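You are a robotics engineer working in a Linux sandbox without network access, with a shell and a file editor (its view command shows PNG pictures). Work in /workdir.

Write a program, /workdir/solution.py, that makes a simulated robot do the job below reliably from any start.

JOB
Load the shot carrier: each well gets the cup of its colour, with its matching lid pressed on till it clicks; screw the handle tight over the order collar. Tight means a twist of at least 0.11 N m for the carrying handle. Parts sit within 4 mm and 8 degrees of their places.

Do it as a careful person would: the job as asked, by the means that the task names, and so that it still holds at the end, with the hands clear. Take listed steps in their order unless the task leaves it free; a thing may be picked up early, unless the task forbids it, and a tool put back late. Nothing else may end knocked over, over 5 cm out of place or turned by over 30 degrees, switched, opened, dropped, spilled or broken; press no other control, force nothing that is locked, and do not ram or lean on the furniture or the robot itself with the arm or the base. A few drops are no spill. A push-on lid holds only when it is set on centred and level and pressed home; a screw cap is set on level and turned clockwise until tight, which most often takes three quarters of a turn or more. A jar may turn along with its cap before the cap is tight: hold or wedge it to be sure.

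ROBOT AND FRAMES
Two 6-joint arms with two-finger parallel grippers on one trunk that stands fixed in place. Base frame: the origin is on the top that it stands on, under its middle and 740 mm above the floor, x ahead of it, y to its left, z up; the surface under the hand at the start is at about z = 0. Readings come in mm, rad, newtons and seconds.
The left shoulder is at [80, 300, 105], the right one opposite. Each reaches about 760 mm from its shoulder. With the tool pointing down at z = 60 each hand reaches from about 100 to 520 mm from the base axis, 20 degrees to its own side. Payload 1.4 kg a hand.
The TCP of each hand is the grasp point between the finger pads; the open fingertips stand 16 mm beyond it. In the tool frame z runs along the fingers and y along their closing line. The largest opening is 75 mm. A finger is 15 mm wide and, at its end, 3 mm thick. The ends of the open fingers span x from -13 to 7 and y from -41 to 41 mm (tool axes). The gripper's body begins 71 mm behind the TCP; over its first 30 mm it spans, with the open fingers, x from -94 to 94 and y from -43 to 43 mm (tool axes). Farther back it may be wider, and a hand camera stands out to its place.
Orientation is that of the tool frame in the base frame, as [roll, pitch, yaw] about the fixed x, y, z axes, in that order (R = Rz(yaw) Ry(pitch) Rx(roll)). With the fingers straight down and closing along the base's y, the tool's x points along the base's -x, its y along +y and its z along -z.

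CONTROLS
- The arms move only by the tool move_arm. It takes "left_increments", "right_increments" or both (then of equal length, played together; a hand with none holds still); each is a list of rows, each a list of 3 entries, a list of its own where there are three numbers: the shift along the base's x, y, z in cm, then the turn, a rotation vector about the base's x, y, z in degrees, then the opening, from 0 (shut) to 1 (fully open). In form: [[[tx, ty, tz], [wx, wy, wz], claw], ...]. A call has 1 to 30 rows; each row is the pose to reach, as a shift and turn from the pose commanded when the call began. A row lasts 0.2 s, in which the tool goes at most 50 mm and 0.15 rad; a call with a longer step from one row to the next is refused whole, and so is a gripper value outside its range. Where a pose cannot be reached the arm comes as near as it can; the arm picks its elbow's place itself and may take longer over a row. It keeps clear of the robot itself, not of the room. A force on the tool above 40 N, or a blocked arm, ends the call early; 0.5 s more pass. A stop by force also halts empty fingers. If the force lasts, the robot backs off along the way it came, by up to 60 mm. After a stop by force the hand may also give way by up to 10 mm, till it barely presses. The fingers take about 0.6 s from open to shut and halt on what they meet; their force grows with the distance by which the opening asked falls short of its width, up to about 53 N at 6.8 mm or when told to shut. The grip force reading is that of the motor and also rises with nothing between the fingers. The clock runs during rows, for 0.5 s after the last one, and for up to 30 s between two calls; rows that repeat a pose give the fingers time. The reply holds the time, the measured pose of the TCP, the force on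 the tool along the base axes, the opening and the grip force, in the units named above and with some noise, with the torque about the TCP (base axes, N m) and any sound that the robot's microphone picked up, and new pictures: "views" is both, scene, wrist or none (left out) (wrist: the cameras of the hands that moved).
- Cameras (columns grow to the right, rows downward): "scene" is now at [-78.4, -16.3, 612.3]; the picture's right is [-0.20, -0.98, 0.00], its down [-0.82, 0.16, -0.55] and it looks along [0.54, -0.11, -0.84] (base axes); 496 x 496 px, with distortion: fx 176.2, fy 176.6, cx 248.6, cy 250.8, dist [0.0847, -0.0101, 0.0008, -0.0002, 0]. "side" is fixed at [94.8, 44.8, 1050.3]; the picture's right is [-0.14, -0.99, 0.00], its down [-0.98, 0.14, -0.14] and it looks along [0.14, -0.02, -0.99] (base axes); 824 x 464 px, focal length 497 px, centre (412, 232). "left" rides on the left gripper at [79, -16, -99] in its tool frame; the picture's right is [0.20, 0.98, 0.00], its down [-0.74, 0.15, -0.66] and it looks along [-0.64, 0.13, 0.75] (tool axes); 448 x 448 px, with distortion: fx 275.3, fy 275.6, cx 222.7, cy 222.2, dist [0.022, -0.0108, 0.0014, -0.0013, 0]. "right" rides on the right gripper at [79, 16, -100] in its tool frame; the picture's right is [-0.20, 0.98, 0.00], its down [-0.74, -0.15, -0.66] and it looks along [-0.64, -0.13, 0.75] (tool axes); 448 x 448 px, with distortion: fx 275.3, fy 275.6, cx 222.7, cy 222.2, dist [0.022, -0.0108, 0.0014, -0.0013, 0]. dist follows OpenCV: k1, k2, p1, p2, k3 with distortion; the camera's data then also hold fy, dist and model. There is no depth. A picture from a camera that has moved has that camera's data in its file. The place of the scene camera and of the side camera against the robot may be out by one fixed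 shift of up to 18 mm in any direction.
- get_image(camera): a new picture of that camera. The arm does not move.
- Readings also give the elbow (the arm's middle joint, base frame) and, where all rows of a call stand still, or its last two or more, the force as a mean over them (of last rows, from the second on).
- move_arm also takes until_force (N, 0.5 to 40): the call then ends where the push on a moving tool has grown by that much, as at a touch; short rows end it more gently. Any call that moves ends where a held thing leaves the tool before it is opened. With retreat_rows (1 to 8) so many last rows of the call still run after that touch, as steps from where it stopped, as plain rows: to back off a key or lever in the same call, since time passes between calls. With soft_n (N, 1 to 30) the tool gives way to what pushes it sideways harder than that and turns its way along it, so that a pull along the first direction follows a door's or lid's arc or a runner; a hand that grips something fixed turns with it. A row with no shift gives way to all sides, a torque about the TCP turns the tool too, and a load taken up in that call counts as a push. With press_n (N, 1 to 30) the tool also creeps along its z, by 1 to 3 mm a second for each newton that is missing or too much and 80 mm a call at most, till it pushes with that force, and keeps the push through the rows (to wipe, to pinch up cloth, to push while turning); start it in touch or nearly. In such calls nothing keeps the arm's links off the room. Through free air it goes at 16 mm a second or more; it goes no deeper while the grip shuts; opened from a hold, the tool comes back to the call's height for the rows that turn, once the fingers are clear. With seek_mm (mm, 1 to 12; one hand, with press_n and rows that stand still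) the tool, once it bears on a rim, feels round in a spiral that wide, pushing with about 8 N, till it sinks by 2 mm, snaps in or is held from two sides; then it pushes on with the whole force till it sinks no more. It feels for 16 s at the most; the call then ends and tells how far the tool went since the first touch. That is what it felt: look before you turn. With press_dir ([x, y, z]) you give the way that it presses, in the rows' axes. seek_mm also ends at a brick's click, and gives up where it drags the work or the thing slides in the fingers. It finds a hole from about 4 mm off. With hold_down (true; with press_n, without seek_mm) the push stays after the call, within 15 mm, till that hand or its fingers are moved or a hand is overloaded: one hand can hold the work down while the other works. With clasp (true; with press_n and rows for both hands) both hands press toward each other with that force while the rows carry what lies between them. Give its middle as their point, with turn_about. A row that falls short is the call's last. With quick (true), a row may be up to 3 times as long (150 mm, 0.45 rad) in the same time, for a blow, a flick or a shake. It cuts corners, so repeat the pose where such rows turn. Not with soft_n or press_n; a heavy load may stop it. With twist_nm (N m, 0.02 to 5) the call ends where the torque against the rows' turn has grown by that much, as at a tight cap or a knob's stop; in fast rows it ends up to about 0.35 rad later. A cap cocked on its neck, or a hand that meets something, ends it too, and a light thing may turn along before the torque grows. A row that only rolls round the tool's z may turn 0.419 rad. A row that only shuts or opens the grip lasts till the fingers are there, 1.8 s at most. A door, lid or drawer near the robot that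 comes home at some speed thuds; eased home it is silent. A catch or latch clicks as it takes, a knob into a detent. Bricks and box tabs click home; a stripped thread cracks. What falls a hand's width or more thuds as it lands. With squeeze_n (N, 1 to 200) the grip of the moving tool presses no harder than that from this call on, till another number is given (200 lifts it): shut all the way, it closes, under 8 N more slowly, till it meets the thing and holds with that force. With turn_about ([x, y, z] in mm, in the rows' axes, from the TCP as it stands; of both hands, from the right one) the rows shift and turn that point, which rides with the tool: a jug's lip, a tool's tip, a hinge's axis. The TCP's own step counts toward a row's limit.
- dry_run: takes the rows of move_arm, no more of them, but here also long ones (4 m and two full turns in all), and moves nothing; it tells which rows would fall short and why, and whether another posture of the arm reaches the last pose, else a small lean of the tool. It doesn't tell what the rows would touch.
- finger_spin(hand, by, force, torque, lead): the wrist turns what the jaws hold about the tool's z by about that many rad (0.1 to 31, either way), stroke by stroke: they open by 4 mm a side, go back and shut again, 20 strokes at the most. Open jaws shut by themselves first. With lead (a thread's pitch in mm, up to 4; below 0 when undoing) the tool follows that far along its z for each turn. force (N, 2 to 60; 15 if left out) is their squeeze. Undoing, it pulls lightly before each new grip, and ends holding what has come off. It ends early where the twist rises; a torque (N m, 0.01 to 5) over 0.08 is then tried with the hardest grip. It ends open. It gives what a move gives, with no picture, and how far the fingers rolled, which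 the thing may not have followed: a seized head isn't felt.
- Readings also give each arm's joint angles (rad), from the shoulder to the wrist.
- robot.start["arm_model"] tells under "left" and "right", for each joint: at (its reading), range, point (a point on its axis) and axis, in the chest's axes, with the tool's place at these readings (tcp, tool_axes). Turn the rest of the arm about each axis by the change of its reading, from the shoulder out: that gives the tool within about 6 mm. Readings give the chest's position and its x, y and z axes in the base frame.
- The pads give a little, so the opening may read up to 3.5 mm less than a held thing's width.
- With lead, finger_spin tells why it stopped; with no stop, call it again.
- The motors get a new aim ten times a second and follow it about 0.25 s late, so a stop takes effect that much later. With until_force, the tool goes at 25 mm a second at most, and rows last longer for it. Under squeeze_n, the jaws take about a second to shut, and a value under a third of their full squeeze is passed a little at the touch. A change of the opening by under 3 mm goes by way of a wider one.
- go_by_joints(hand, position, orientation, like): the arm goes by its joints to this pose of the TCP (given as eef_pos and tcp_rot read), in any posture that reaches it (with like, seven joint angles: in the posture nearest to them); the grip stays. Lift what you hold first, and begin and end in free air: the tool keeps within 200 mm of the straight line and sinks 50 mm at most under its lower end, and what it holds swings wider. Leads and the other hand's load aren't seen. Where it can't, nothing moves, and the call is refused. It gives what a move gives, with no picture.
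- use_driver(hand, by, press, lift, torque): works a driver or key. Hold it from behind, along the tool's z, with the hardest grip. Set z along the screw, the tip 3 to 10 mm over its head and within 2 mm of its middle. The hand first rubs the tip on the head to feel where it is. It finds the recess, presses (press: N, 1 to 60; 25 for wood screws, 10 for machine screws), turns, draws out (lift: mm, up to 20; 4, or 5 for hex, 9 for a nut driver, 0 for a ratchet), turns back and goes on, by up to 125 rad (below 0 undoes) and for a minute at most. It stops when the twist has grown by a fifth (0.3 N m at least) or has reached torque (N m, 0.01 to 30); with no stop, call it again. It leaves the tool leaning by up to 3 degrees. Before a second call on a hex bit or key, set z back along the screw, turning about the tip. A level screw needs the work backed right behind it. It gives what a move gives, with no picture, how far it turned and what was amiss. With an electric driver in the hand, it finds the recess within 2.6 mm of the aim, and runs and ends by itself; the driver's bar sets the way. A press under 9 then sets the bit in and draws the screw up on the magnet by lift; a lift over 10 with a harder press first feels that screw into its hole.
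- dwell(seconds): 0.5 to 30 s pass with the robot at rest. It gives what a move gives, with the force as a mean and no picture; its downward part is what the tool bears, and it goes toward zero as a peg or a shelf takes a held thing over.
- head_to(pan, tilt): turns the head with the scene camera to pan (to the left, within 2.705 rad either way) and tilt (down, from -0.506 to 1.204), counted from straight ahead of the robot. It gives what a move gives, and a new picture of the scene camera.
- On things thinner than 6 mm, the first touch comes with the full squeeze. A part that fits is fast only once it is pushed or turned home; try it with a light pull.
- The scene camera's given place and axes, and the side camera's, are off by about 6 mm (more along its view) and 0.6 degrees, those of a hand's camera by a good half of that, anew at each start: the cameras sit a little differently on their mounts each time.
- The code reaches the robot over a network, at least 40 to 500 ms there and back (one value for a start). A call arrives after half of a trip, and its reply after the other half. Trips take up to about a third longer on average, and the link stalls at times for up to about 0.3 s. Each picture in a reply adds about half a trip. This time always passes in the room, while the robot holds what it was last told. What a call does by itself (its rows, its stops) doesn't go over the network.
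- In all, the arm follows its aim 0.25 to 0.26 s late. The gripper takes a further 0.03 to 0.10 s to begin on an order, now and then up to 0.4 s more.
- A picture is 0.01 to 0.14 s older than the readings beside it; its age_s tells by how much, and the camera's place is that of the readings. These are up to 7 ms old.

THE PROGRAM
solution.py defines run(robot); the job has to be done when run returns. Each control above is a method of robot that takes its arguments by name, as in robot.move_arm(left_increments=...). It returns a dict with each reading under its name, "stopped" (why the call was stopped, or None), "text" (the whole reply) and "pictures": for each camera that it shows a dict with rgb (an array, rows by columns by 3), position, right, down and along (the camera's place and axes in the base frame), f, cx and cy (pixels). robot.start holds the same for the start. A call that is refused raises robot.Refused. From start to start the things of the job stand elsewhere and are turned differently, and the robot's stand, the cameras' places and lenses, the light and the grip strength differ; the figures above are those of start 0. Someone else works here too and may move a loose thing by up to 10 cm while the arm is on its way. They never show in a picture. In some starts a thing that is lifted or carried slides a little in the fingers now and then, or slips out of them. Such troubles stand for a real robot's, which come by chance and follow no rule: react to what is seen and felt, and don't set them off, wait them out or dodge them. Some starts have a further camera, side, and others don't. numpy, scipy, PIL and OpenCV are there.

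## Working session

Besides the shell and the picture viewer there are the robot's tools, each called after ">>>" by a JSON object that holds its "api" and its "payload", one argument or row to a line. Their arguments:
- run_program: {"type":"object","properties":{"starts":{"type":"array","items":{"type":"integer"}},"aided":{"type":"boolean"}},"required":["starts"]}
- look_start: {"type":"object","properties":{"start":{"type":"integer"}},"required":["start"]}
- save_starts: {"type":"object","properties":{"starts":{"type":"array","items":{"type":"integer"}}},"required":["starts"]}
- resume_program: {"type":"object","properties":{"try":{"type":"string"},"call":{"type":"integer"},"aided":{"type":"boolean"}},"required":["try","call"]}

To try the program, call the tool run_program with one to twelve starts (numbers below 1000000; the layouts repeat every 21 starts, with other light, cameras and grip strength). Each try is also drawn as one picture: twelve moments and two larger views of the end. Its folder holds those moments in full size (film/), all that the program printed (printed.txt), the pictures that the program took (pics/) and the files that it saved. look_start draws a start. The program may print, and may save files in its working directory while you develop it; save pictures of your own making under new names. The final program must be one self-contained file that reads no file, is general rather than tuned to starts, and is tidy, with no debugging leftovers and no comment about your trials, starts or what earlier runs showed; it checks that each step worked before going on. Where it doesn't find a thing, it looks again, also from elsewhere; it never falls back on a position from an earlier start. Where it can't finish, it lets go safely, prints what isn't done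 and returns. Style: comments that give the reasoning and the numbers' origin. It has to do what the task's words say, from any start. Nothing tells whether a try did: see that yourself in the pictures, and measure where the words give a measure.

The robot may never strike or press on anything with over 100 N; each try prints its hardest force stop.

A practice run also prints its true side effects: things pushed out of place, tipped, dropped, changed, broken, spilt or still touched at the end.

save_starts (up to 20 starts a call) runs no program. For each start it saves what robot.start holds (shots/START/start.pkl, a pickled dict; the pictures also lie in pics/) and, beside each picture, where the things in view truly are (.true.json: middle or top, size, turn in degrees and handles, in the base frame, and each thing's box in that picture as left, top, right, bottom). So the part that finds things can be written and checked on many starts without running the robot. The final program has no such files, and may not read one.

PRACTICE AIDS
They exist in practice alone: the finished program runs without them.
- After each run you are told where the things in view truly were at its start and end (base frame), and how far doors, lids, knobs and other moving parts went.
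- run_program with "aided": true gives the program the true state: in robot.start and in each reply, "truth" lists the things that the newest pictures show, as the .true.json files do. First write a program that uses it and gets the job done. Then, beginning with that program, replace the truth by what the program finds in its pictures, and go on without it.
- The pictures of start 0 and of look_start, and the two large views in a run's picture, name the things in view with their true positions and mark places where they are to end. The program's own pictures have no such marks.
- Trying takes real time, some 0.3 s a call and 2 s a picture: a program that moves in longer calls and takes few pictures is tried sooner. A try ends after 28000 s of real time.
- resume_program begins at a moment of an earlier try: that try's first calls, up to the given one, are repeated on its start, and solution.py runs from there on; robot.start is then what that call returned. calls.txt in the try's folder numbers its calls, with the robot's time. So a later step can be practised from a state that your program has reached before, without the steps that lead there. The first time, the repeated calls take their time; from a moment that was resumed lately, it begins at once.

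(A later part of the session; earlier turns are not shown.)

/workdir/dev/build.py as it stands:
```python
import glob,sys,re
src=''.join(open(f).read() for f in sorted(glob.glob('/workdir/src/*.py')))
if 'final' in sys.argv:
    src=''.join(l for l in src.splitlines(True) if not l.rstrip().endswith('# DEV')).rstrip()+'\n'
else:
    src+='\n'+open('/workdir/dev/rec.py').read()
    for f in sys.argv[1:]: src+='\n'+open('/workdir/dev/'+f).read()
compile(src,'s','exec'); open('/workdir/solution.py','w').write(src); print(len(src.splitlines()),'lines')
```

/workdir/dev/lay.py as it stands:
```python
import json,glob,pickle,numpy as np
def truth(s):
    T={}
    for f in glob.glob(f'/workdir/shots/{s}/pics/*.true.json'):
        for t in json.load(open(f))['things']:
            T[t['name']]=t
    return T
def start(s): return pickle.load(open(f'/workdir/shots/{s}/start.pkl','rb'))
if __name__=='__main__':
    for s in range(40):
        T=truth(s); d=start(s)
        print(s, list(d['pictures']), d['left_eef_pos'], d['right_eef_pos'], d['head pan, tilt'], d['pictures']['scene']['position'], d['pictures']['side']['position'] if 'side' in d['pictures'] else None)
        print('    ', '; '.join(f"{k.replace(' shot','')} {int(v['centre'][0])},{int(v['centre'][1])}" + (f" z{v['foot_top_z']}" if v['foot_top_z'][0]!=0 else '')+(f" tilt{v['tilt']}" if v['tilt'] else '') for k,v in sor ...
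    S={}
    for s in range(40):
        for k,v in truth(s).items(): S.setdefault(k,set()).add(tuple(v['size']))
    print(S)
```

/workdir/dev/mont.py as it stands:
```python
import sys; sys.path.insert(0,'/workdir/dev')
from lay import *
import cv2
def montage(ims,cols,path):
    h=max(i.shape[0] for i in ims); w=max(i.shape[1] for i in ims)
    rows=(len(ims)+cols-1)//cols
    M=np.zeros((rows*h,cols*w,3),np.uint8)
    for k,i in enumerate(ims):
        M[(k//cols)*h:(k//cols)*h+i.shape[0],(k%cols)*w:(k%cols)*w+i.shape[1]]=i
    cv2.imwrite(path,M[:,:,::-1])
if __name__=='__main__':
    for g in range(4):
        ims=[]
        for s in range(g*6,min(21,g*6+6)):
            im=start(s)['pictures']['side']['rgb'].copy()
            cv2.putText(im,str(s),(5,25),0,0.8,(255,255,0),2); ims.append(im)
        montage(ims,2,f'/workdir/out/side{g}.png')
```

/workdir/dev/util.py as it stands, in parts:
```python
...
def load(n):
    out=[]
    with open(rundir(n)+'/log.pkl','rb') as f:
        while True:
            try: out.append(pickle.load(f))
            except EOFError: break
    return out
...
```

>>> {"api": "run_program", "payload": {
  "starts": [3010,3015,3021,3006,3002],
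  "aided": true
}}

```text
start 3010: the program ran to its end; ended at 2486 s after 929 calls; force stops 0; side effects: none; picture: runs/051_start3010/film.png
truly, at the start (base frame, mm): shot carrier middle [251.0, 144.0, 25.0], turned 17.0 degrees; green shot cup middle [164.0, -151.0, 26.0], turned 113.0 degrees; yellow shot cup middle [270.0, -47.0, 26.0], turned -114.0 degrees; red shot cup middle [451.0, 175.0, 26.0], turned 117.0 degrees; order collar middle [348.0, -33.0, 10.0], turned 61.0 degrees; green shot lid middle [460.0, 47.0, 6.0], turned -162.0 degrees; yellow shot lid middle [236.0, -304.0, 6.0], turned -11.0 degrees; red shot lid middle [367.0, -170.0, 6.0], turned -132.0 degrees; carrying handle middle [273.0, -206.0, 52.0], turned -94.0 degrees; blue shot cup middle [420.0, 280.0, 26.0], turned -90.0 degrees; blue shot lid middle [400.0, -280.0, 6.0], turned -90.0 degrees; leaflet middle [658.0, -16.0, 133.0], turned -91.0 degrees
truly, at the end (base frame, mm): shot carrier middle [251.0, 144.0, 25.0], turned 17.0 degrees; green shot cup middle [300.0, 133.0, 42.0], turned -172.0 degrees; yellow shot cup middle [237.0, 193.0, 42.0], turned -75.0 degrees; red shot cup middle [218.0, 108.0, 42.0], turned 64.0 degrees; order collar middle [252.0, 145.0, 26.0], turned 102.0 degrees; green shot lid middle [300.0, 133.0, 66.0], turned -165.0 degrees; yellow shot lid middle [237.0, 193.0, 66.0], turned 13.0 degrees; red shot lid middle [218.0, 108.0, 66.0], turned -45.0 degrees; carrying handle middle [251.0, 144.0, 88.0], turned 45.0 degrees; blue shot cup middle [420.0, 280.0, 26.0], turned -90.0 degrees; blue shot lid middle [400.0, -280.0, 6.0], turned -90.0 degrees
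truly, parts that move: white pizza box lid flap turns from 90 (shut) to 0 (open) degrees: 0 at the start, 0 to 0 on the way, 0 at the end; white pizza box left lid wing turns from 90 (shut) to 0 (open) degrees: 0 at the start, 0 to 0 on the way, 0 at the end; white pizza box lid turns from 90 (shut) to 0 (open) degrees: 0 at the start, 0 to 0 on the way, 0 at the end
Trouble with the handle: test topple.
Trouble with the handle: the right arm did not get there: stopped in row 12 (right hand): the held thing left the tool; the commanded pose is now the measured one.
Trouble with the handle: the right arm did not get there: stopped in row 12 (right hand): the held thing left the tool; the commanded pose is now the measured one.
Trouble with the handle: test topple.
The carrier is loaded: each lid clicked, and the handle took 0.34 N m.

start 3015: the program ran to its end; ended at 1641 s after 648 calls; force stops 0; side effects: none; picture: runs/051_start3015/film.png
truly, at the start (base frame, mm): shot carrier middle [325.0, -108.0, 25.0], turned 178.0 degrees; green shot cup middle [412.0, 89.0, 26.0], turned -117.0 degrees; yellow shot cup middle [90.0, -63.0, 26.0], turned -27.0 degrees; red shot cup middle [146.0, 157.0, 26.0], turned -168.0 degrees; order collar middle [460.0, -175.0, 10.0], turned -156.0 degrees; green shot lid middle [247.0, -425.0, 6.0], turned 130.0 degrees; yellow shot lid middle [418.0, -422.0, 6.0], turned -115.0 degrees; red shot lid middle [135.0, -180.0, 6.0], turned -169.0 degrees; carrying handle middle [252.0, 74.0, 52.0], turned 53.0 degrees; blue shot cup middle [370.0, 230.0, 26.0], turned -90.0 degrees; blue shot lid middle [350.0, -330.0, 6.0], turned -90.0 degrees; leaflet middle [609.0, -40.0, 133.0], turned -90.0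 degrees
truly, at the end (base frame, mm): shot carrier middle [324.0, -107.0, 25.0], turned 177.0 degrees; green shot cup middle [281.0, -81.0, 42.0], turned -146.0 degrees; yellow shot cup middle [320.0, -158.0, 42.0], turned -135.0 degrees; red shot cup middle [368.0, -86.0, 42.0], turned 125.0 degrees; order collar middle [325.0, -107.0, 26.0], turned -149.0 degrees; green shot lid middle [281.0, -81.0, 66.0], turned -137.0 degrees; yellow shot lid middle [320.0, -158.0, 66.0], turned -67.0 degrees; red shot lid middle [368.0, -86.0, 66.0], turned -158.0 degrees; carrying handle middle [324.0, -107.0, 88.0], turned 47.0 degrees; blue shot lid middle [350.0, -330.0, 6.0], turned -90.0 degrees; blue shot cup middle [370.0, 230.0, 26.0], turned -90.0 degrees
truly, parts that move: white pizza box lid flap turns from 90 (shut) to 0 (open) degrees: 0 at the start, 0 to 0 on the way, 0 at the end; white pizza box left lid wing turns from 90 (shut) to 0 (open) degrees: 0 at the start, 0 to 0 on the way, 0 at the end
Trouble with the handle: test topple.
Trouble with the handle: test topple.
The carrier is loaded: each lid clicked, and the handle took 0.35 N m.

start 3021: the program ran to its end; ended at 2116 s after 746 calls; force stops 0; side effects: none; picture: runs/051_start3021/film.png
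truly, at the start (base frame, mm): shot carrier middle [395.0, 199.0, 25.0], turned 87.0 degrees; green shot cup middle [135.0, 96.0, 26.0], turned 178.0 degrees; yellow shot cup middle [219.0, 293.0, 26.0], turned 83.0 degrees; red shot cup middle [162.0, 375.0, 26.0], turned -114.0 degrees; order collar middle [343.0, 72.0, 10.0], turned 139.0 degrees; green shot lid middle [216.0, 201.0, 6.0], turned -32.0 degrees; yellow shot lid middle [597.0, -171.0, 6.0], turned -43.0 degrees; red shot lid middle [161.0, -115.0, 6.0], turned -156.0 degrees; carrying handle middle [395.0, -231.0, 52.0], turned 22.0 degrees; blue shot cup middle [420.0, 430.0, 26.0], turned -90.0 degrees; blue shot lid middle [400.0, -130.0, 6.0], turned -90.0 degrees; leaflet middle [631.0, 125.0, 133.0], turned -84.0 degrees
truly, at the end (base frame, mm): shot carrier middle [395.0, 197.0, 25.0], turned 86.0 degrees; green shot cup middle [421.0, 238.0, 42.0], turned -131.0 degrees; yellow shot cup middle [345.0, 200.0, 42.0], turned 23.0 degrees; red shot cup middle [415.0, 153.0, 42.0], turned 168.0 degrees; order collar middle [395.0, 196.0, 26.0], turned 151.0 degrees; green shot lid middle [421.0, 238.0, 66.0], turned -49.0 degrees; yellow shot lid middle [345.0, 200.0, 66.0], turned 2.0 degrees; red shot lid middle [415.0, 153.0, 66.0], turned -101.0 degrees; carrying handle middle [395.0, 197.0, 88.0], turned -137.0 degrees; blue shot cup middle [420.0, 430.0, 26.0], turned -90.0 degrees; blue shot lid middle [400.0, -130.0, 6.0], turned -90.0 degrees
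truly, parts that move: white pizza box left lid wing turns from 90 (shut) to 0 (open) degrees: 0 at the start, 0 to 0 on the way, 0 at the end; white pizza box lid turns from 90 (shut) to 0 (open) degrees: 0 at the start, 0 to 0 on the way, 0 at the end; white pizza box right lid wing turns from 90 (shut) to 0 (open) degrees: 0 at the start, 0 to 0 on the way, 0 at the end; white pizza box back wall turns from 90 (shut) to 0 (open) degrees: -0 at the start, -0 to -0 on the way, -0 at the end; white pizza box lid flap turns from 90 (shut) to 0 (open) degrees: 0 at the start, 0 to 0 on the way, 0 at the end; white pizza box left back ear turns from 90 (shut) to 0 (open) degrees: 0 at the start, 0 to 0 on the way, 0 at the end
Trouble with the red cup: the red cup is not where it was.
Trouble with the handle: test topple.
Trouble with the handle: test topple.
The carrier is loaded: each lid clicked, and the handle took 0.37 N m.

start 3006: the program ran to its end; ended at 1779 s after 697 calls; force stops 0; side effects: none; picture: runs/051_start3006/film.png
truly, at the start (base frame, mm): shot carrier middle [286.0, -36.0, 25.0], turned -88.0 degrees; green shot cup middle [149.0, -158.0, 26.0], turned 46.0 degrees; yellow shot cup middle [348.0, 106.0, 26.0], turned -14.0 degrees; red shot cup middle [184.0, 196.0, 26.0], turned -65.0 degrees; order collar middle [480.0, -283.0, 10.0], turned 122.0 degrees; green shot lid middle [423.0, -110.0, 6.0], turned 126.0 degrees; yellow shot lid middle [203.0, 106.0, 6.0], turned -135.0 degrees; red shot lid middle [300.0, -191.0, 6.0], turned -25.0 degrees; carrying handle middle [129.0, 9.0, 52.0], turned 97.0 degrees; blue shot cup middle [370.0, 280.0, 26.0], turned -90.0 degrees; blue shot lid middle [350.0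, -280.0, 6.0], turned -90.0 degrees; leaflet middle [598.0, 15.0, 133.0], turned -93.0 degrees
truly, at the end (base frame, mm): shot carrier middle [282.0, -35.0, 25.0], turned -92.0 degrees; green shot cup middle [255.0, -78.0, 42.0], turned 90.0 degrees; yellow shot cup middle [331.0, -37.0, 42.0], turned -35.0 degrees; red shot cup middle [259.0, 10.0, 42.0], turned -154.0 degrees; order collar middle [283.0, -34.0, 26.0], turned 155.0 degrees; green shot lid middle [255.0, -78.0, 66.0], turned 92.0 degrees; yellow shot lid middle [331.0, -37.0, 66.0], turned -136.0 degrees; red shot lid middle [259.0, 10.0, 66.0], turned 3.0 degrees; carrying handle middle [282.0, -35.0, 88.0], turned 20.0 degrees; blue shot lid middle [350.0, -280.0, 6.0], turned -90.0 degrees; blue shot cup middle [370.0, 280.0, 26.0], turned -90.0 degrees
truly, parts that move: white pizza box lid flap turns from 90 (shut) to 0 (open) degrees: 0 at the start, 0 to 0 on the way, 0 at the end; white pizza box left lid wing turns from 90 (shut) to 0 (open) degrees: 0 at the start, 0 to 0 on the way, 0 at the end; white pizza box lid turns from 90 (shut) to 0 (open) degrees: 0 at the start, 0 to 0 on the way, 0 at the end; white pizza box right lid wing turns from 90 (shut) to 0 (open) degrees: 0 at the start, 0 to 0 on the way, 0 at the end
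Trouble with the red cup: the red cup is not where it was.
Trouble with the handle: test topple.
Trouble with the handle: test topple.
The carrier is loaded: each lid clicked, and the handle took 0.24 N m.

start 3002: the program ran to its end; ended at 1785 s after 768 calls; force stops 0; side effects: none; picture: runs/051_start3002/film.png
truly, at the start (base frame, mm): shot carrier middle [340.0, -49.0, 25.0], turned 162.0 degrees; green shot cup middle [206.0, 273.0, 26.0], turned -6.0 degrees; yellow shot cup middle [377.0, 224.0, 26.0], turned -19.0 degrees; red shot cup middle [506.0, -78.0, 26.0], turned 17.0 degrees; order collar middle [182.0, 29.0, 10.0], turned 170.0 degrees; green shot lid middle [495.0, -194.0, 6.0], turned -157.0 degrees; yellow shot lid middle [319.0, -212.0, 6.0], turned -6.0 degrees; red shot lid middle [206.0, -251.0, 6.0], turned 119.0 degrees; carrying handle middle [488.0, 216.0, 52.0], turned -138.0 degrees; blue shot cup middle [420.0, 330.0, 26.0], turned -90.0 degrees; blue shot lid middle [400.0, -230.0, 6.0], turned -90.0 degrees; leaflet middle [659.0, 60.0, 133.0], turned -90.0 degrees
truly, at the end (base frame, mm): shot carrier middle [340.0, -48.0, 25.0], turned 159.0 degrees; green shot cup middle [308.0, -11.0, 42.0], turned -89.0 degrees; yellow shot cup middle [322.0, -95.0, 42.0], turned -65.0 degrees; red shot cup middle [389.0, -40.0, 42.0], turned 5.0 degrees; order collar middle [340.0, -49.0, 26.0], turned 163.0 degrees; green shot lid middle [308.0, -11.0, 66.0], turned -175.0 degrees; yellow shot lid middle [322.0, -95.0, 66.0], turned 11.0 degrees; red shot lid middle [389.0, -40.0, 66.0], turned 177.0 degrees; carrying handle middle [340.0, -48.0, 88.0], turned -128.0 degrees; blue shot cup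 middle [420.0, 330.0, 26.0], turned -90.0 degrees; blue shot lid middle [400.0, -230.0, 6.0], turned -90.0 degrees
truly, parts that move: white pizza box lid flap turns from 90 (shut) to 0 (open) degrees: 0 at the start, 0 to 0 on the way, 0 at the end
Trouble with the handle: test topple.
Trouble with the handle: the handle does not lie where it was.
Trouble with the handle: test topple.
The carrier is loaded: each lid clicked, and the handle took 0.29 N m.
```

```bash
cd /workdir/dev; ./tp 051 150 | grep -Ev "locate|grasp miss|lowered|seek (handle|wide)|seated|pressed|plan " | awk '/3015|3021|3006/{if($0~/==/)s=1} /3010|3002/{if($0~/==/)s=0} !s' | head -90
```

```text
== /workdir/runs/041_start*/out.txtsed: can't read /workdir/runs/041_start*/out.txt: No such file or directory
```

```bash
cd /workdir/dev; cat o; ./tp 51 150 | grep -Ev "locate|grasp miss|lowered|seek (handle|wide)|seated|pressed|plan " | awk '/3015|3021|3006/{if($0~/==/)s=1} /3010|3002/{if($0~/==/)s=0} !s' | head -90
```

```text
#!/bin/bash
# o run[:start] [grep -v pattern]
r=${1%%:*}; s=${1#*:}; [ "$s" = "$1" ] && s='*'
for f in /workdir/runs/$(printf %03d $r)_start$s/out.txt; do echo "== $f"; sed "s/'//g; s/\.0\b//g; s/, carrier: .*//; s/  */ /g; s/\[ /[/g" $f | grep -Ev "${2:-XXXX}"; done
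== /workdir/runs/051_start3002/out.txt
[256 614s] TOPPLED
[256 614s] FAILED test topple
[329 789s] find lying 83052 [389.81 97.56 4.22] 1.09 {at: [412, 139], z: [-11, 38], tilt: 86, yaw: 162
[335 809s] find lying 9864 [389.81 96.25 4.22] 1.09 {at: [412, 139], z: [-11, 38], tilt: 86, yaw: 162
[335 809s] seek lying [(np.float64(0.69), 136), (np.float64(0.58), 99), (np.float64(0.74), 127)]
[335 809s] FORCED lay elsewhere
[335 809s] pick lying left [180. -90.]
[339 823s] lying 0.67 126 [-3.02 0.81 0.11] 1.11
[341 827s] lying 0.68 127 [0.17 0.05 0.73] 0.03
[343 832s] lying 0.78 142 [-0.86 -0.3 0.63] -0.06
[344 834s] gripped 30.80 46.60
[350 858s] pick lying left [-0. 80.]
[354 872s] lying 0.28 45 [10.54 -3.66 -4.77] -4.03
[354 872s] FAILED the handle does not lie where it was
[427 1047s] find lying 79596 [438.81 171.06 1.01] 1.07 {at: [418, 139], z: [-12, 40], tilt: 87, yaw: 142
[433 1065s] find lying 11016 [439.25 168.44 0.98] 1.09 {at: [418, 139], z: [-12, 40], tilt: 87, yaw: 142
[433 1065s] seek lying [(np.float64(0.66), 114), (np.float64(0.7), 109), (np.float64(0.73), 143)]
[433 1065s] FORCED lay elsewhere
[433 1065s] pick lying left [-0. 110.]
[437 1079s] lying 0.71 82 [-2.71 2.5 0.52] 0.34
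[439 1083s] lying 0.73 86 [-0.3 0.12 -0.12] -0.02
[441 1088s] lying 0.79 99 [-0.54 -0.8 1.5 ] -0.22
[442 1090s] gripped 30.80 46.70
[448 1107s] pick lying left [-0. 80.]
[451 1114s] lying 0.61 82 [-4.06 5.32 2.09] 1.27
[453 1118s] lying 0.64 106 [-0.54 -0.05 1.08] -0.05
[455 1123s] lying 0.72 93 [-1.67 -0.06 0.85] 0.02
[456 1125s] gripped 30.80 46.50
[464 1150s] let go handle T[5 0 2] t0
[473 1170s] gripped 30.80 45.90
[475 1172s] slid 0.65 0.80
[475 1172s] grip handle 30.50 0.80 148 [2.1 -1. 6.5] [0.4 -1. -0.2] T[1 1 0] t1
[479 1178s] TOPPLED
[479 1178s] FAILED test topple
[552 1353s] find lying 73656 [386.75 196.88 0.26] 1.06 {at: [351, 192], z: [-11, 38], tilt: 86, yaw: -75
[558 1372s] find lying 11736 [387.19 195.12 0.24] 1.09 {at: [351, 192], z: [-11, 38], tilt: 86, yaw: -75
[558 1372s] seek lying [(np.float64(0.69), 121), (np.float64(0.67), 116), (np.float64(0.57), 90)]
[558 1372s] pick lying left [-0. 80.]
[561 1382s] lying 0.51 79 [-1.74 2.06 1.23] 2.98
[563 1386s] lying 0.51 87 [-0.63 -0.24 1.05] -0.09
[565 1391s] lying 0.71 105 [-1.02 -0.08 0.07] -2.30
[566 1393s] gripped 31.10 46.00
[573 1417s] let go handle T[5 0 1] t0
[583 1440s] gripped 30.80 46.50
[585 1442s] grip handle 30.80 0.68 128 [-0.2 0.3 -0.4] [-0.2 -0.6 0.1] T[2 1 -1] t0
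[589 1459s] grip handle 30.80 0.74 138 [-0.1 -0.1 -0.1] [0. -0.1 -0. ] T[-2 0 1] t0
[591 1464s] grip handle 30.50 0.79 146 [-0.2 0.3 1.4] [-0.1 -0.3 0.1] T[2 0 0] t1
[593 1468s] grip handle 30.50 0.80 148 [0. -0. 0.2] [0. 0.2 -0. ] T[2 0 0] t1
[595 1472s] grip handle 30.50 0.80 148 [0. -0.1 -0.1] [0.1 -0.1 -0. ] T[1 0 0] t1
[597 1476s] grip handle 30.50 0.79 146 [-0.1 0.1 0.5] [-0. 0.1 0. ] T[2 0 1] t1
[599 1480s] grip handle 30.50 0.81 149 [0.1 0.1 -0.1] [-0.1 0.1 0. ] T[2 0 1] t1
[762 1771s] let go handle T[2 1 1] t0
[763 1772s] DONE
== /workdir/runs/051_start3010/out.txt
[283 772s] TOPPLED
[283 772s] FAILED test topple
[360 982s] find lying 121212 [232.75 2.19 1.29] 1.06 {at: [205, -37], z: [-11, 38], tilt: 86, yaw: -19
[367 1008s] find lying 7848 [233.19 0.44 1.27] 1.06 {at: [205, -37], z: [-11, 38], tilt: 86, yaw: -19
[367 1008s] seek lying [(np.float64(0.66), 114), (np.float64(0.68), 117), (np.float64(0.6), 102)]
[367 1008s] FORCED lay elsewhere
[367 1008s] pick lying right [-0. 110.]
[370 1018s] lying 0.81 94 [-1.28 0.79 -0.6 ] 0.77
[372 1023s] lying 0.80 95 [0.3 -0.2 0.05] -0.14
[374 1028s] lying 0.68 84 [-1.16 -0.06 0.01] 0.42
[375 1030s] gripped 31.00 45.60
[376 1033s] ! move_arm {stopped: stopped in row 12 (right hand): the held thing left the tool; the commanded pose is now the measured one, stopped in 
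[376 1033s] FAILED the right arm did not get there: stopped in row 12 (right hand): the held thing left the tool; the commanded pose is now the measur
[450 1232s] find lying 120816 [236.69 10.06 1.27] 1.07 {at: [209, -27], z: [-11, 38], tilt: 86, yaw: -20
[457 1258s] find lying 9036 [236.69 10.06 1.27] 1.07 {at: [209, -27], z: [-11, 38], tilt: 86, yaw: -20
[457 1258s] seek lying [(np.float64(0.66), 114), (np.float64(0.65), 113), (np.float64(0.63), 107)]
[457 1258s] FORCED lay elsewhere
[457 1258s] pick lying right [-0. 120.]
[460 1268s] lying 0.72 82 [-1.35 0.02 -0.2 ] 0.46
[462 1273s] lying 0.73 88 [-0.37 0.7 0.12] 0.14
[464 1278s] lying 0.67 89 [-0.14 -0.41 0.2 ] 0.21
[465 1280s] gripped 31.00 45.50
[471 1297s] pick lying right [-0. 80.]
[474 1305s] lying 0.53 84 [-3.57 -2.54 0.36] -1.02
[476 1310s] lying 0.62 104 [0.38 0.56 0.05] 1.19
[478 1315s] lying 0.62 115 [0.2 0.1 1.1] 0.04
[479 1317s] gripped 31.00 45.60
[480 1320s] ! move_arm {stopped: stopped in row 12 (right hand): the held thing left the tool; the commanded pose is now the measured one, stopped in 
[480 1320s] FAILED the right arm did not get there: stopped in row 12 (right hand): the held thing left the tool; the commanded pose is now the measur
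[551 1512s] find lying 118332 [241.06 -49. 0.96] 1.02 {at: [200, -80], z: [-11, 38], tilt: 86, yaw: -37
[558 1539s] find lying 5616 [240.62 -48.56 0.97] 1.08 {at: [200, -80], z: [-11, 38], tilt: 86, yaw: -37
[558 1539s] seek lying [(np.float64(0.66), 122), (np.float64(0.65), 111), (np.float64(0.74), 125)]
[558 1539s] FORCED lay elsewhere
[558 1539s] pick lying right [-0. 100.]
[561 1548s] lying 0.83 101 [-1.23 -0.25 -0.09] 0.01
```

```bash
cd /workdir/dev; cat util.py | head -60; python3 - <<'E'
from util import *
L=load('51:3010') if True else None
for i in (375,376,377,465,466,479,480,481):
    n,kw,r,_=L[i]; print(i,n,{k:(len(v) if isinstance(v,list) else v) for k,v in kw.items()},r['t'],r['right_eef_pos'],r['right_grip_width'],r['right_grip_force'],r.get('heard'),r['right_force'])
print(L[376][2]['text'])
E
```

```text
import sys; sys.path.insert(0,'/workdir/dev')
import pickle,glob,cv2,numpy as np
from mont import montage
from lay import truth,start
np.set_printoptions(precision=2,suppress=True,linewidth=200)
def rundir(n):
    a=str(n).split(":"); return sorted(glob.glob(f"/workdir/runs/{int(a[0]):03d}_"+(f"start{a[1]}" if len(a)>1 else "*")))[0]
def load(n):
    out=[]
    with open(rundir(n)+'/log.pkl','rb') as f:
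        while True:
            try: out.append(pickle.load(f))
            except EOFError: break
    return out
def pics(n,cams=('left','right')):
    return [(i,c,p,e[2]) for i,e in enumerate(load(n)) for c,p in (e[2].get('pictures') or {}).items() if c in cams]
def lab(im,t):
    im=im.copy(); cv2.putText(im,str(t),(4,18),0,0.55,(255,255,0),2); return im
def crop(im,cx,cy,half,out=448,flip=False):
    M=np.array([[2*half/out,0,cx-half],[0,2*half/out,cy-half]],float)
    o=cv2.warpAffine(im,M,(out,out),flags=cv2.INTER_CUBIC|cv2.WARP_INVERSE_MAP)
    return o[::-1,::-1].copy() if flip else o
375 move_arm {'right_increments': 3, 'squeeze_n': 50} 1030.0 [209.0, 15.5, 28.2] 31.0 45.6 None [0.4, 0.7, -0.2]
376 move_arm {'right_increments': 12} 1033.2 [209.9, 13.0, 134.2] 0.0 10.9 None [-0.4, 1.0, 0.6]
377 move_arm {'right_increments': 3} 1034.5 [210.3, 13.0, 164.1] 0.0 10.3 None [-0.5, -1.4, -2.3]
465 move_arm {'right_increments': 3, 'squeeze_n': 50} 1280.5 [211.8, 23.9, 29.1] 31.0 45.5 None [0.4, -0.1, -0.1]
466 move_arm {'right_increments': 12} 1283.6 [211.7, 19.2, 159.6] 31.0 46.3 None [0.5, 0.1, -4.3]
479 move_arm {'right_increments': 3, 'squeeze_n': 50} 1317.1 [181.7, -76.6, 18.8] 31.0 45.6 None [-0.8, -0.6, -0.6]
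480 move_arm {'right_increments': 12} 1320.5 [182.2, -78.8, 150.8] 0.0 0.1 None [-0.3, 0.6, 0.2]
481 move_arm {'right_increments': 1} 1321.4 [182.3, -79.6, 154.2] 0.0 0.0 None [-0.8, -1.5, -0.9]
t: 1033.2
left_eef_pos: [228.5, 408.0, 171.2]
left_tcp_rot: [-3.126, 0.279, -2.613]
left_force: [0.2, -0.3, 0.9]
left_wrist_torque: [0.01, 0.0, 0.01]
left_grip_width: 74.5
left_grip_force: 0.1
left_joint angles: [-0.585, -0.342, 0.0, 1.911, 1.295, 1.541, -0.054]
left_elbow: [3.0, 262.0, 354.1]
right_eef_pos: [209.9, 13.0, 134.2]
right_tcp_rot: [3.114, 0.466, -1.951]
right_force: [-0.4, 1.0, 0.6]
right_wrist_torque: [-0.03, 0.03, 0.0]
right_grip_width: 0.0
right_grip_force: 10.9
right_joint angles: [1.101, 0.026, 0.0, 1.785, 0.867, 1.504, -0.079]
right_elbow: [72.0, -276.1, 369.1]
right joints allow a turn about the tool's z of: [2.269, -2.094]
chest position: [0.0, 0.1, 105.1]
chest axes: [[1.0, 0.0, 0.0], [0.0, 1.0, 0.0], [0.0, 0.0, 1.0]]
head pan, tilt: [0.0, 1.075]
stopped in row 12 (right hand): the held thing left the tool; the commanded pose is now the measured one
```

```bash
cd /workdir/dev; ./tp 51 110 | grep -E "==|seek lying|pick lying|FAILED|let go handle|DONE" | sed 's/np.float64//g' | awk '/3015|3021|3006/{if($0~/==/)s=0} /3010|3002/{if($0~/==/)s=1} !s'; head -30 t41.py
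```

```text
== /workdir/runs/051_start3006/out.txt
[252 634s] FAILED test topple
[339 880s] seek lying [((0.61), 112), ((0.5), 90), ((0.65), 129)]
[339 880s] pick lying left [180. -100.]
[354 925s] pick lying left [180. -65.]
[370 975s] let go handle T[3 -1 3] t0
[388 1023s] FAILED test topple
[472 1261s] seek lying [((0.63), 126), ((0.7), 136), ((0.72), 127)]
[472 1261s] pick lying right [-0. 120.]
[489 1318s] pick lying left [180. -55.]
[508 1389s] let go handle T[1 -2 0] t0
[691 1766s] let go handle T[-2 0 1] t0
[692 1767s] DONE
== /workdir/runs/051_start3015/out.txt
[247 650s] FAILED test topple
[326 860s] seek lying [((0.66), 129), ((0.53), 102), ((0.56), 95)]
[326 860s] pick lying left [-0. 90.]
[340 906s] pick lying left [-0. 80.]
[355 951s] let go handle T[3 2 1] t0
[373 998s] FAILED test topple
[452 1207s] seek lying [((0.71), 121), ((0.64), 112), ((0.59), 101)]
[452 1207s] pick lying left [-0. 80.]
[467 1257s] let go handle T[4 4 1] t0
[643 1629s] let go handle T[-3 1 1] t0
[644 1630s] DONE
== /workdir/runs/051_start3021/out.txt
[306 905s] FAILED test topple
[391 1161s] seek lying [((0.69), 119), ((0.57), 98), ((0.58), 102)]
[391 1161s] pick lying left [180. -70.]
[406 1210s] pick lying left [-0. 70.]
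[421 1264s] let go handle T[6 -2 -3] t0
[437 1301s] FAILED test topple
[523 1566s] seek lying [((0.6), 108), ((0.6), 118), ((0.56), 112)]
[523 1566s] pick lying left [-0. 120.]
[539 1621s] pick lying right [180. -65.]
[557 1685s] let go handle T[9 -4 4] t0
[741 2103s] let go handle T[0 -2 0] t0
[742 2105s] DONE
from mock import *
import lib
# whole-job planning on the mock, with relays
ev=[]
lib.log=lambda *a: ev.append('RELAY '+a[1]+str(a[2][:2])) if a[0]=='relay' else ev.append('PINCH') if a[0]=='pinch miss' else ev.append('SLIDE'+str(a[3][:2].round())) if a[0]=='beside' else None
Hands.locate=lambda *a:1; Hands.measure_grip=lambda *a:1; Hands.strays=lambda *a:[]; Arm.is_holding=lambda s: s.held is not None
def whole(job):
    for name,seat in job.seats().items():
        th=job.things[name]; seat=seat+4*UP*(name=='handle')
        try:
            p=job.plan_for(th,job.carrier(seat)); a=p.arm; ev.append(f'{a.hand[0]}{p.tilt/DEG:.0f}/{p.take.cost:.0f}')
            job.pick(th,p); goal=Pose(job.carrier(seat),rot_z(p.put.yaw))*a.grip.inverse(); job.travel(a,goal.raised(OVER_LOAD-seat[2]-3)); a.settle(goal)
            if th.kind=='lid': a.glide(a.bearing_down(goal,26)); a.glide(goal)
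            job.let_go(a); a.set_opening(75)
        except Failed as e:
            ev.append('FAIL '+str(e))
            for a in job.arms.values(): a.held=None
        th.seat=seat; th.place=job.carrier(seat)
if __name__=='__main__':
  for n in map(int,sys.argv[1:]) if len(sys.argv)>1 else range(21):
    t=time.time(); ev.clear(); job=world(n,Job); whole(job); print(n,*ev,'%.0fs'%(time.time()-t))
```

```bash
cd /workdir/dev; time timeout 560 python3 t41.py 2>&1 | tail -30 | cut -c1-200
```

```text
0 r20/6 r30/7 r10/5 r10/5 r15/5 r15/5 r25/5 r25/5 8s
1 r25/5 r20/5 RELAY green cup[450. 150.] l15/5 SLIDE[720. -33.] PINCH RELAY yellow cup[ 300. -120.] r10/5 RELAY handle[150. -30.] r20/6 r20/5 r15/5 r25/5 55s
2 r20/5 r10/5 l15/5 l30/5 r15/10 r15/6 r20/5 RELAY handle[ 240. -120.] r20/5 19s
3 r25/5 l10/6 l15/5 l10/5 l15/5 r15/5 r15/5 r15/5 7s
4 r20/5 r25/5 r10/5 r25/6 r20/5 r20/5 RELAY green lid[ 510. -360.] r15/5 r30/5 17s
5 r20/5 l20/8 r20/6 r20/6 r15/5 r15/5 l20/5 r25/5 7s
6 r25/5 l10/6 l10/5 l10/5 r15/5 r15/5 r15/5 l20/5 7s
7 l20/5 l15/5 l10/5 l10/5 r25/6 r15/6 l15/5 RELAY handle[150. -90.] l15/5 25s
8 l15/5 l15/5 l10/5 l15/5 l15/5 l15/5 l15/5 l30/7 7s
9 RELAY collar[300. 210.] l15/5 l10/5 r10/5 l10/5 r10/6 r25/6 r25/5 l20/5 20s
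10 r15/5 r15/5 l20/5 l10/6 r15/5 l15/5 r15/5 r30/5 7s
11 r20/5 r10/5 r15/5 r25/5 r15/5 r15/5 PINCH r25/6 r25/5 6s
12 r25/5 r15/5 r20/6 l15/5 r10/7 r15/5 r15/5 r15/5 7s
13 r25/5 l15/5 l15/5 r20/5 r15/5 r25/5 l15/5 l30/5 7s
14 r25/5 l20/6 r15/5 r30/5 r15/5 r25/5 r25/5 r35/5 22s
15 r20/5 l25/5 r10/5 l15/5 r15/5 l15/5 r20/5 r30/5 9s
16 r15/5 l20/5 r20/5 r25/6 r15/5 r15/5 r15/10 r25/5 7s
17 r25/5 l20/5 l10/5 l20/5 r15/5 r15/6 r15/5 r15/5 7s
18 l25/5 l5/11 l10/6 l10/5 l15/5 l15/5 RELAY yellow lid[420.   0.] l15/5 RELAY handle[330. -30.] l15/5 34s
19 r25/5 l20/9 l30/5 l15/5 r15/5 r15/5 l15/5 r25/5 8s
20 l25/5 l10/6 l20/5 r20/5 r15/6 r15/5 r15/5 l25/5 7s
real	4m55.615s
user	4m54.782s
sys	0m0.877s
```

```bash
cd /workdir/dev; python3 build.py final; cd ..; grep -nE "DEV|log\(|keep\(|true_|open\(" solution.py; awk 'length>130{print FILENAME":"FNR": "length}' solution.py; python3 -m pyflakes solution.py 2>&1 | head; python3 - <<'E'
import ast,collections
src=open('solution.py').read(); t=ast.parse(src)
import re
for n in ast.walk(t):
    if isinstance(n,(ast.FunctionDef,ast.ClassDef)) and len(re.findall(r'\b'+n.name+r'\b',src))<2: print('unused',n.name)
E
md5sum solution.py; rm -rf src_052; cp -r src src_052; diff <(cat runs/048_start3012/solution.py) solution.py | grep -c '^[<>]'
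```

```text
1981 lines
230:    warm, mellow = np.log(r / g), np.log(g / b)  # both about 0.22 on the table, 0.3 in its shadows
260:    return np.log((rgb[..., :2] + 1) / (rgb[..., 1:] + 1))
417:    contrast = np.log((inner + 15) / (outer + 15))
python3.13: No module named pyflakes
unused __mul__
unused __call__
b596d5e0300a1beb2ed7cdf13782b5ab  solution.py
136
```

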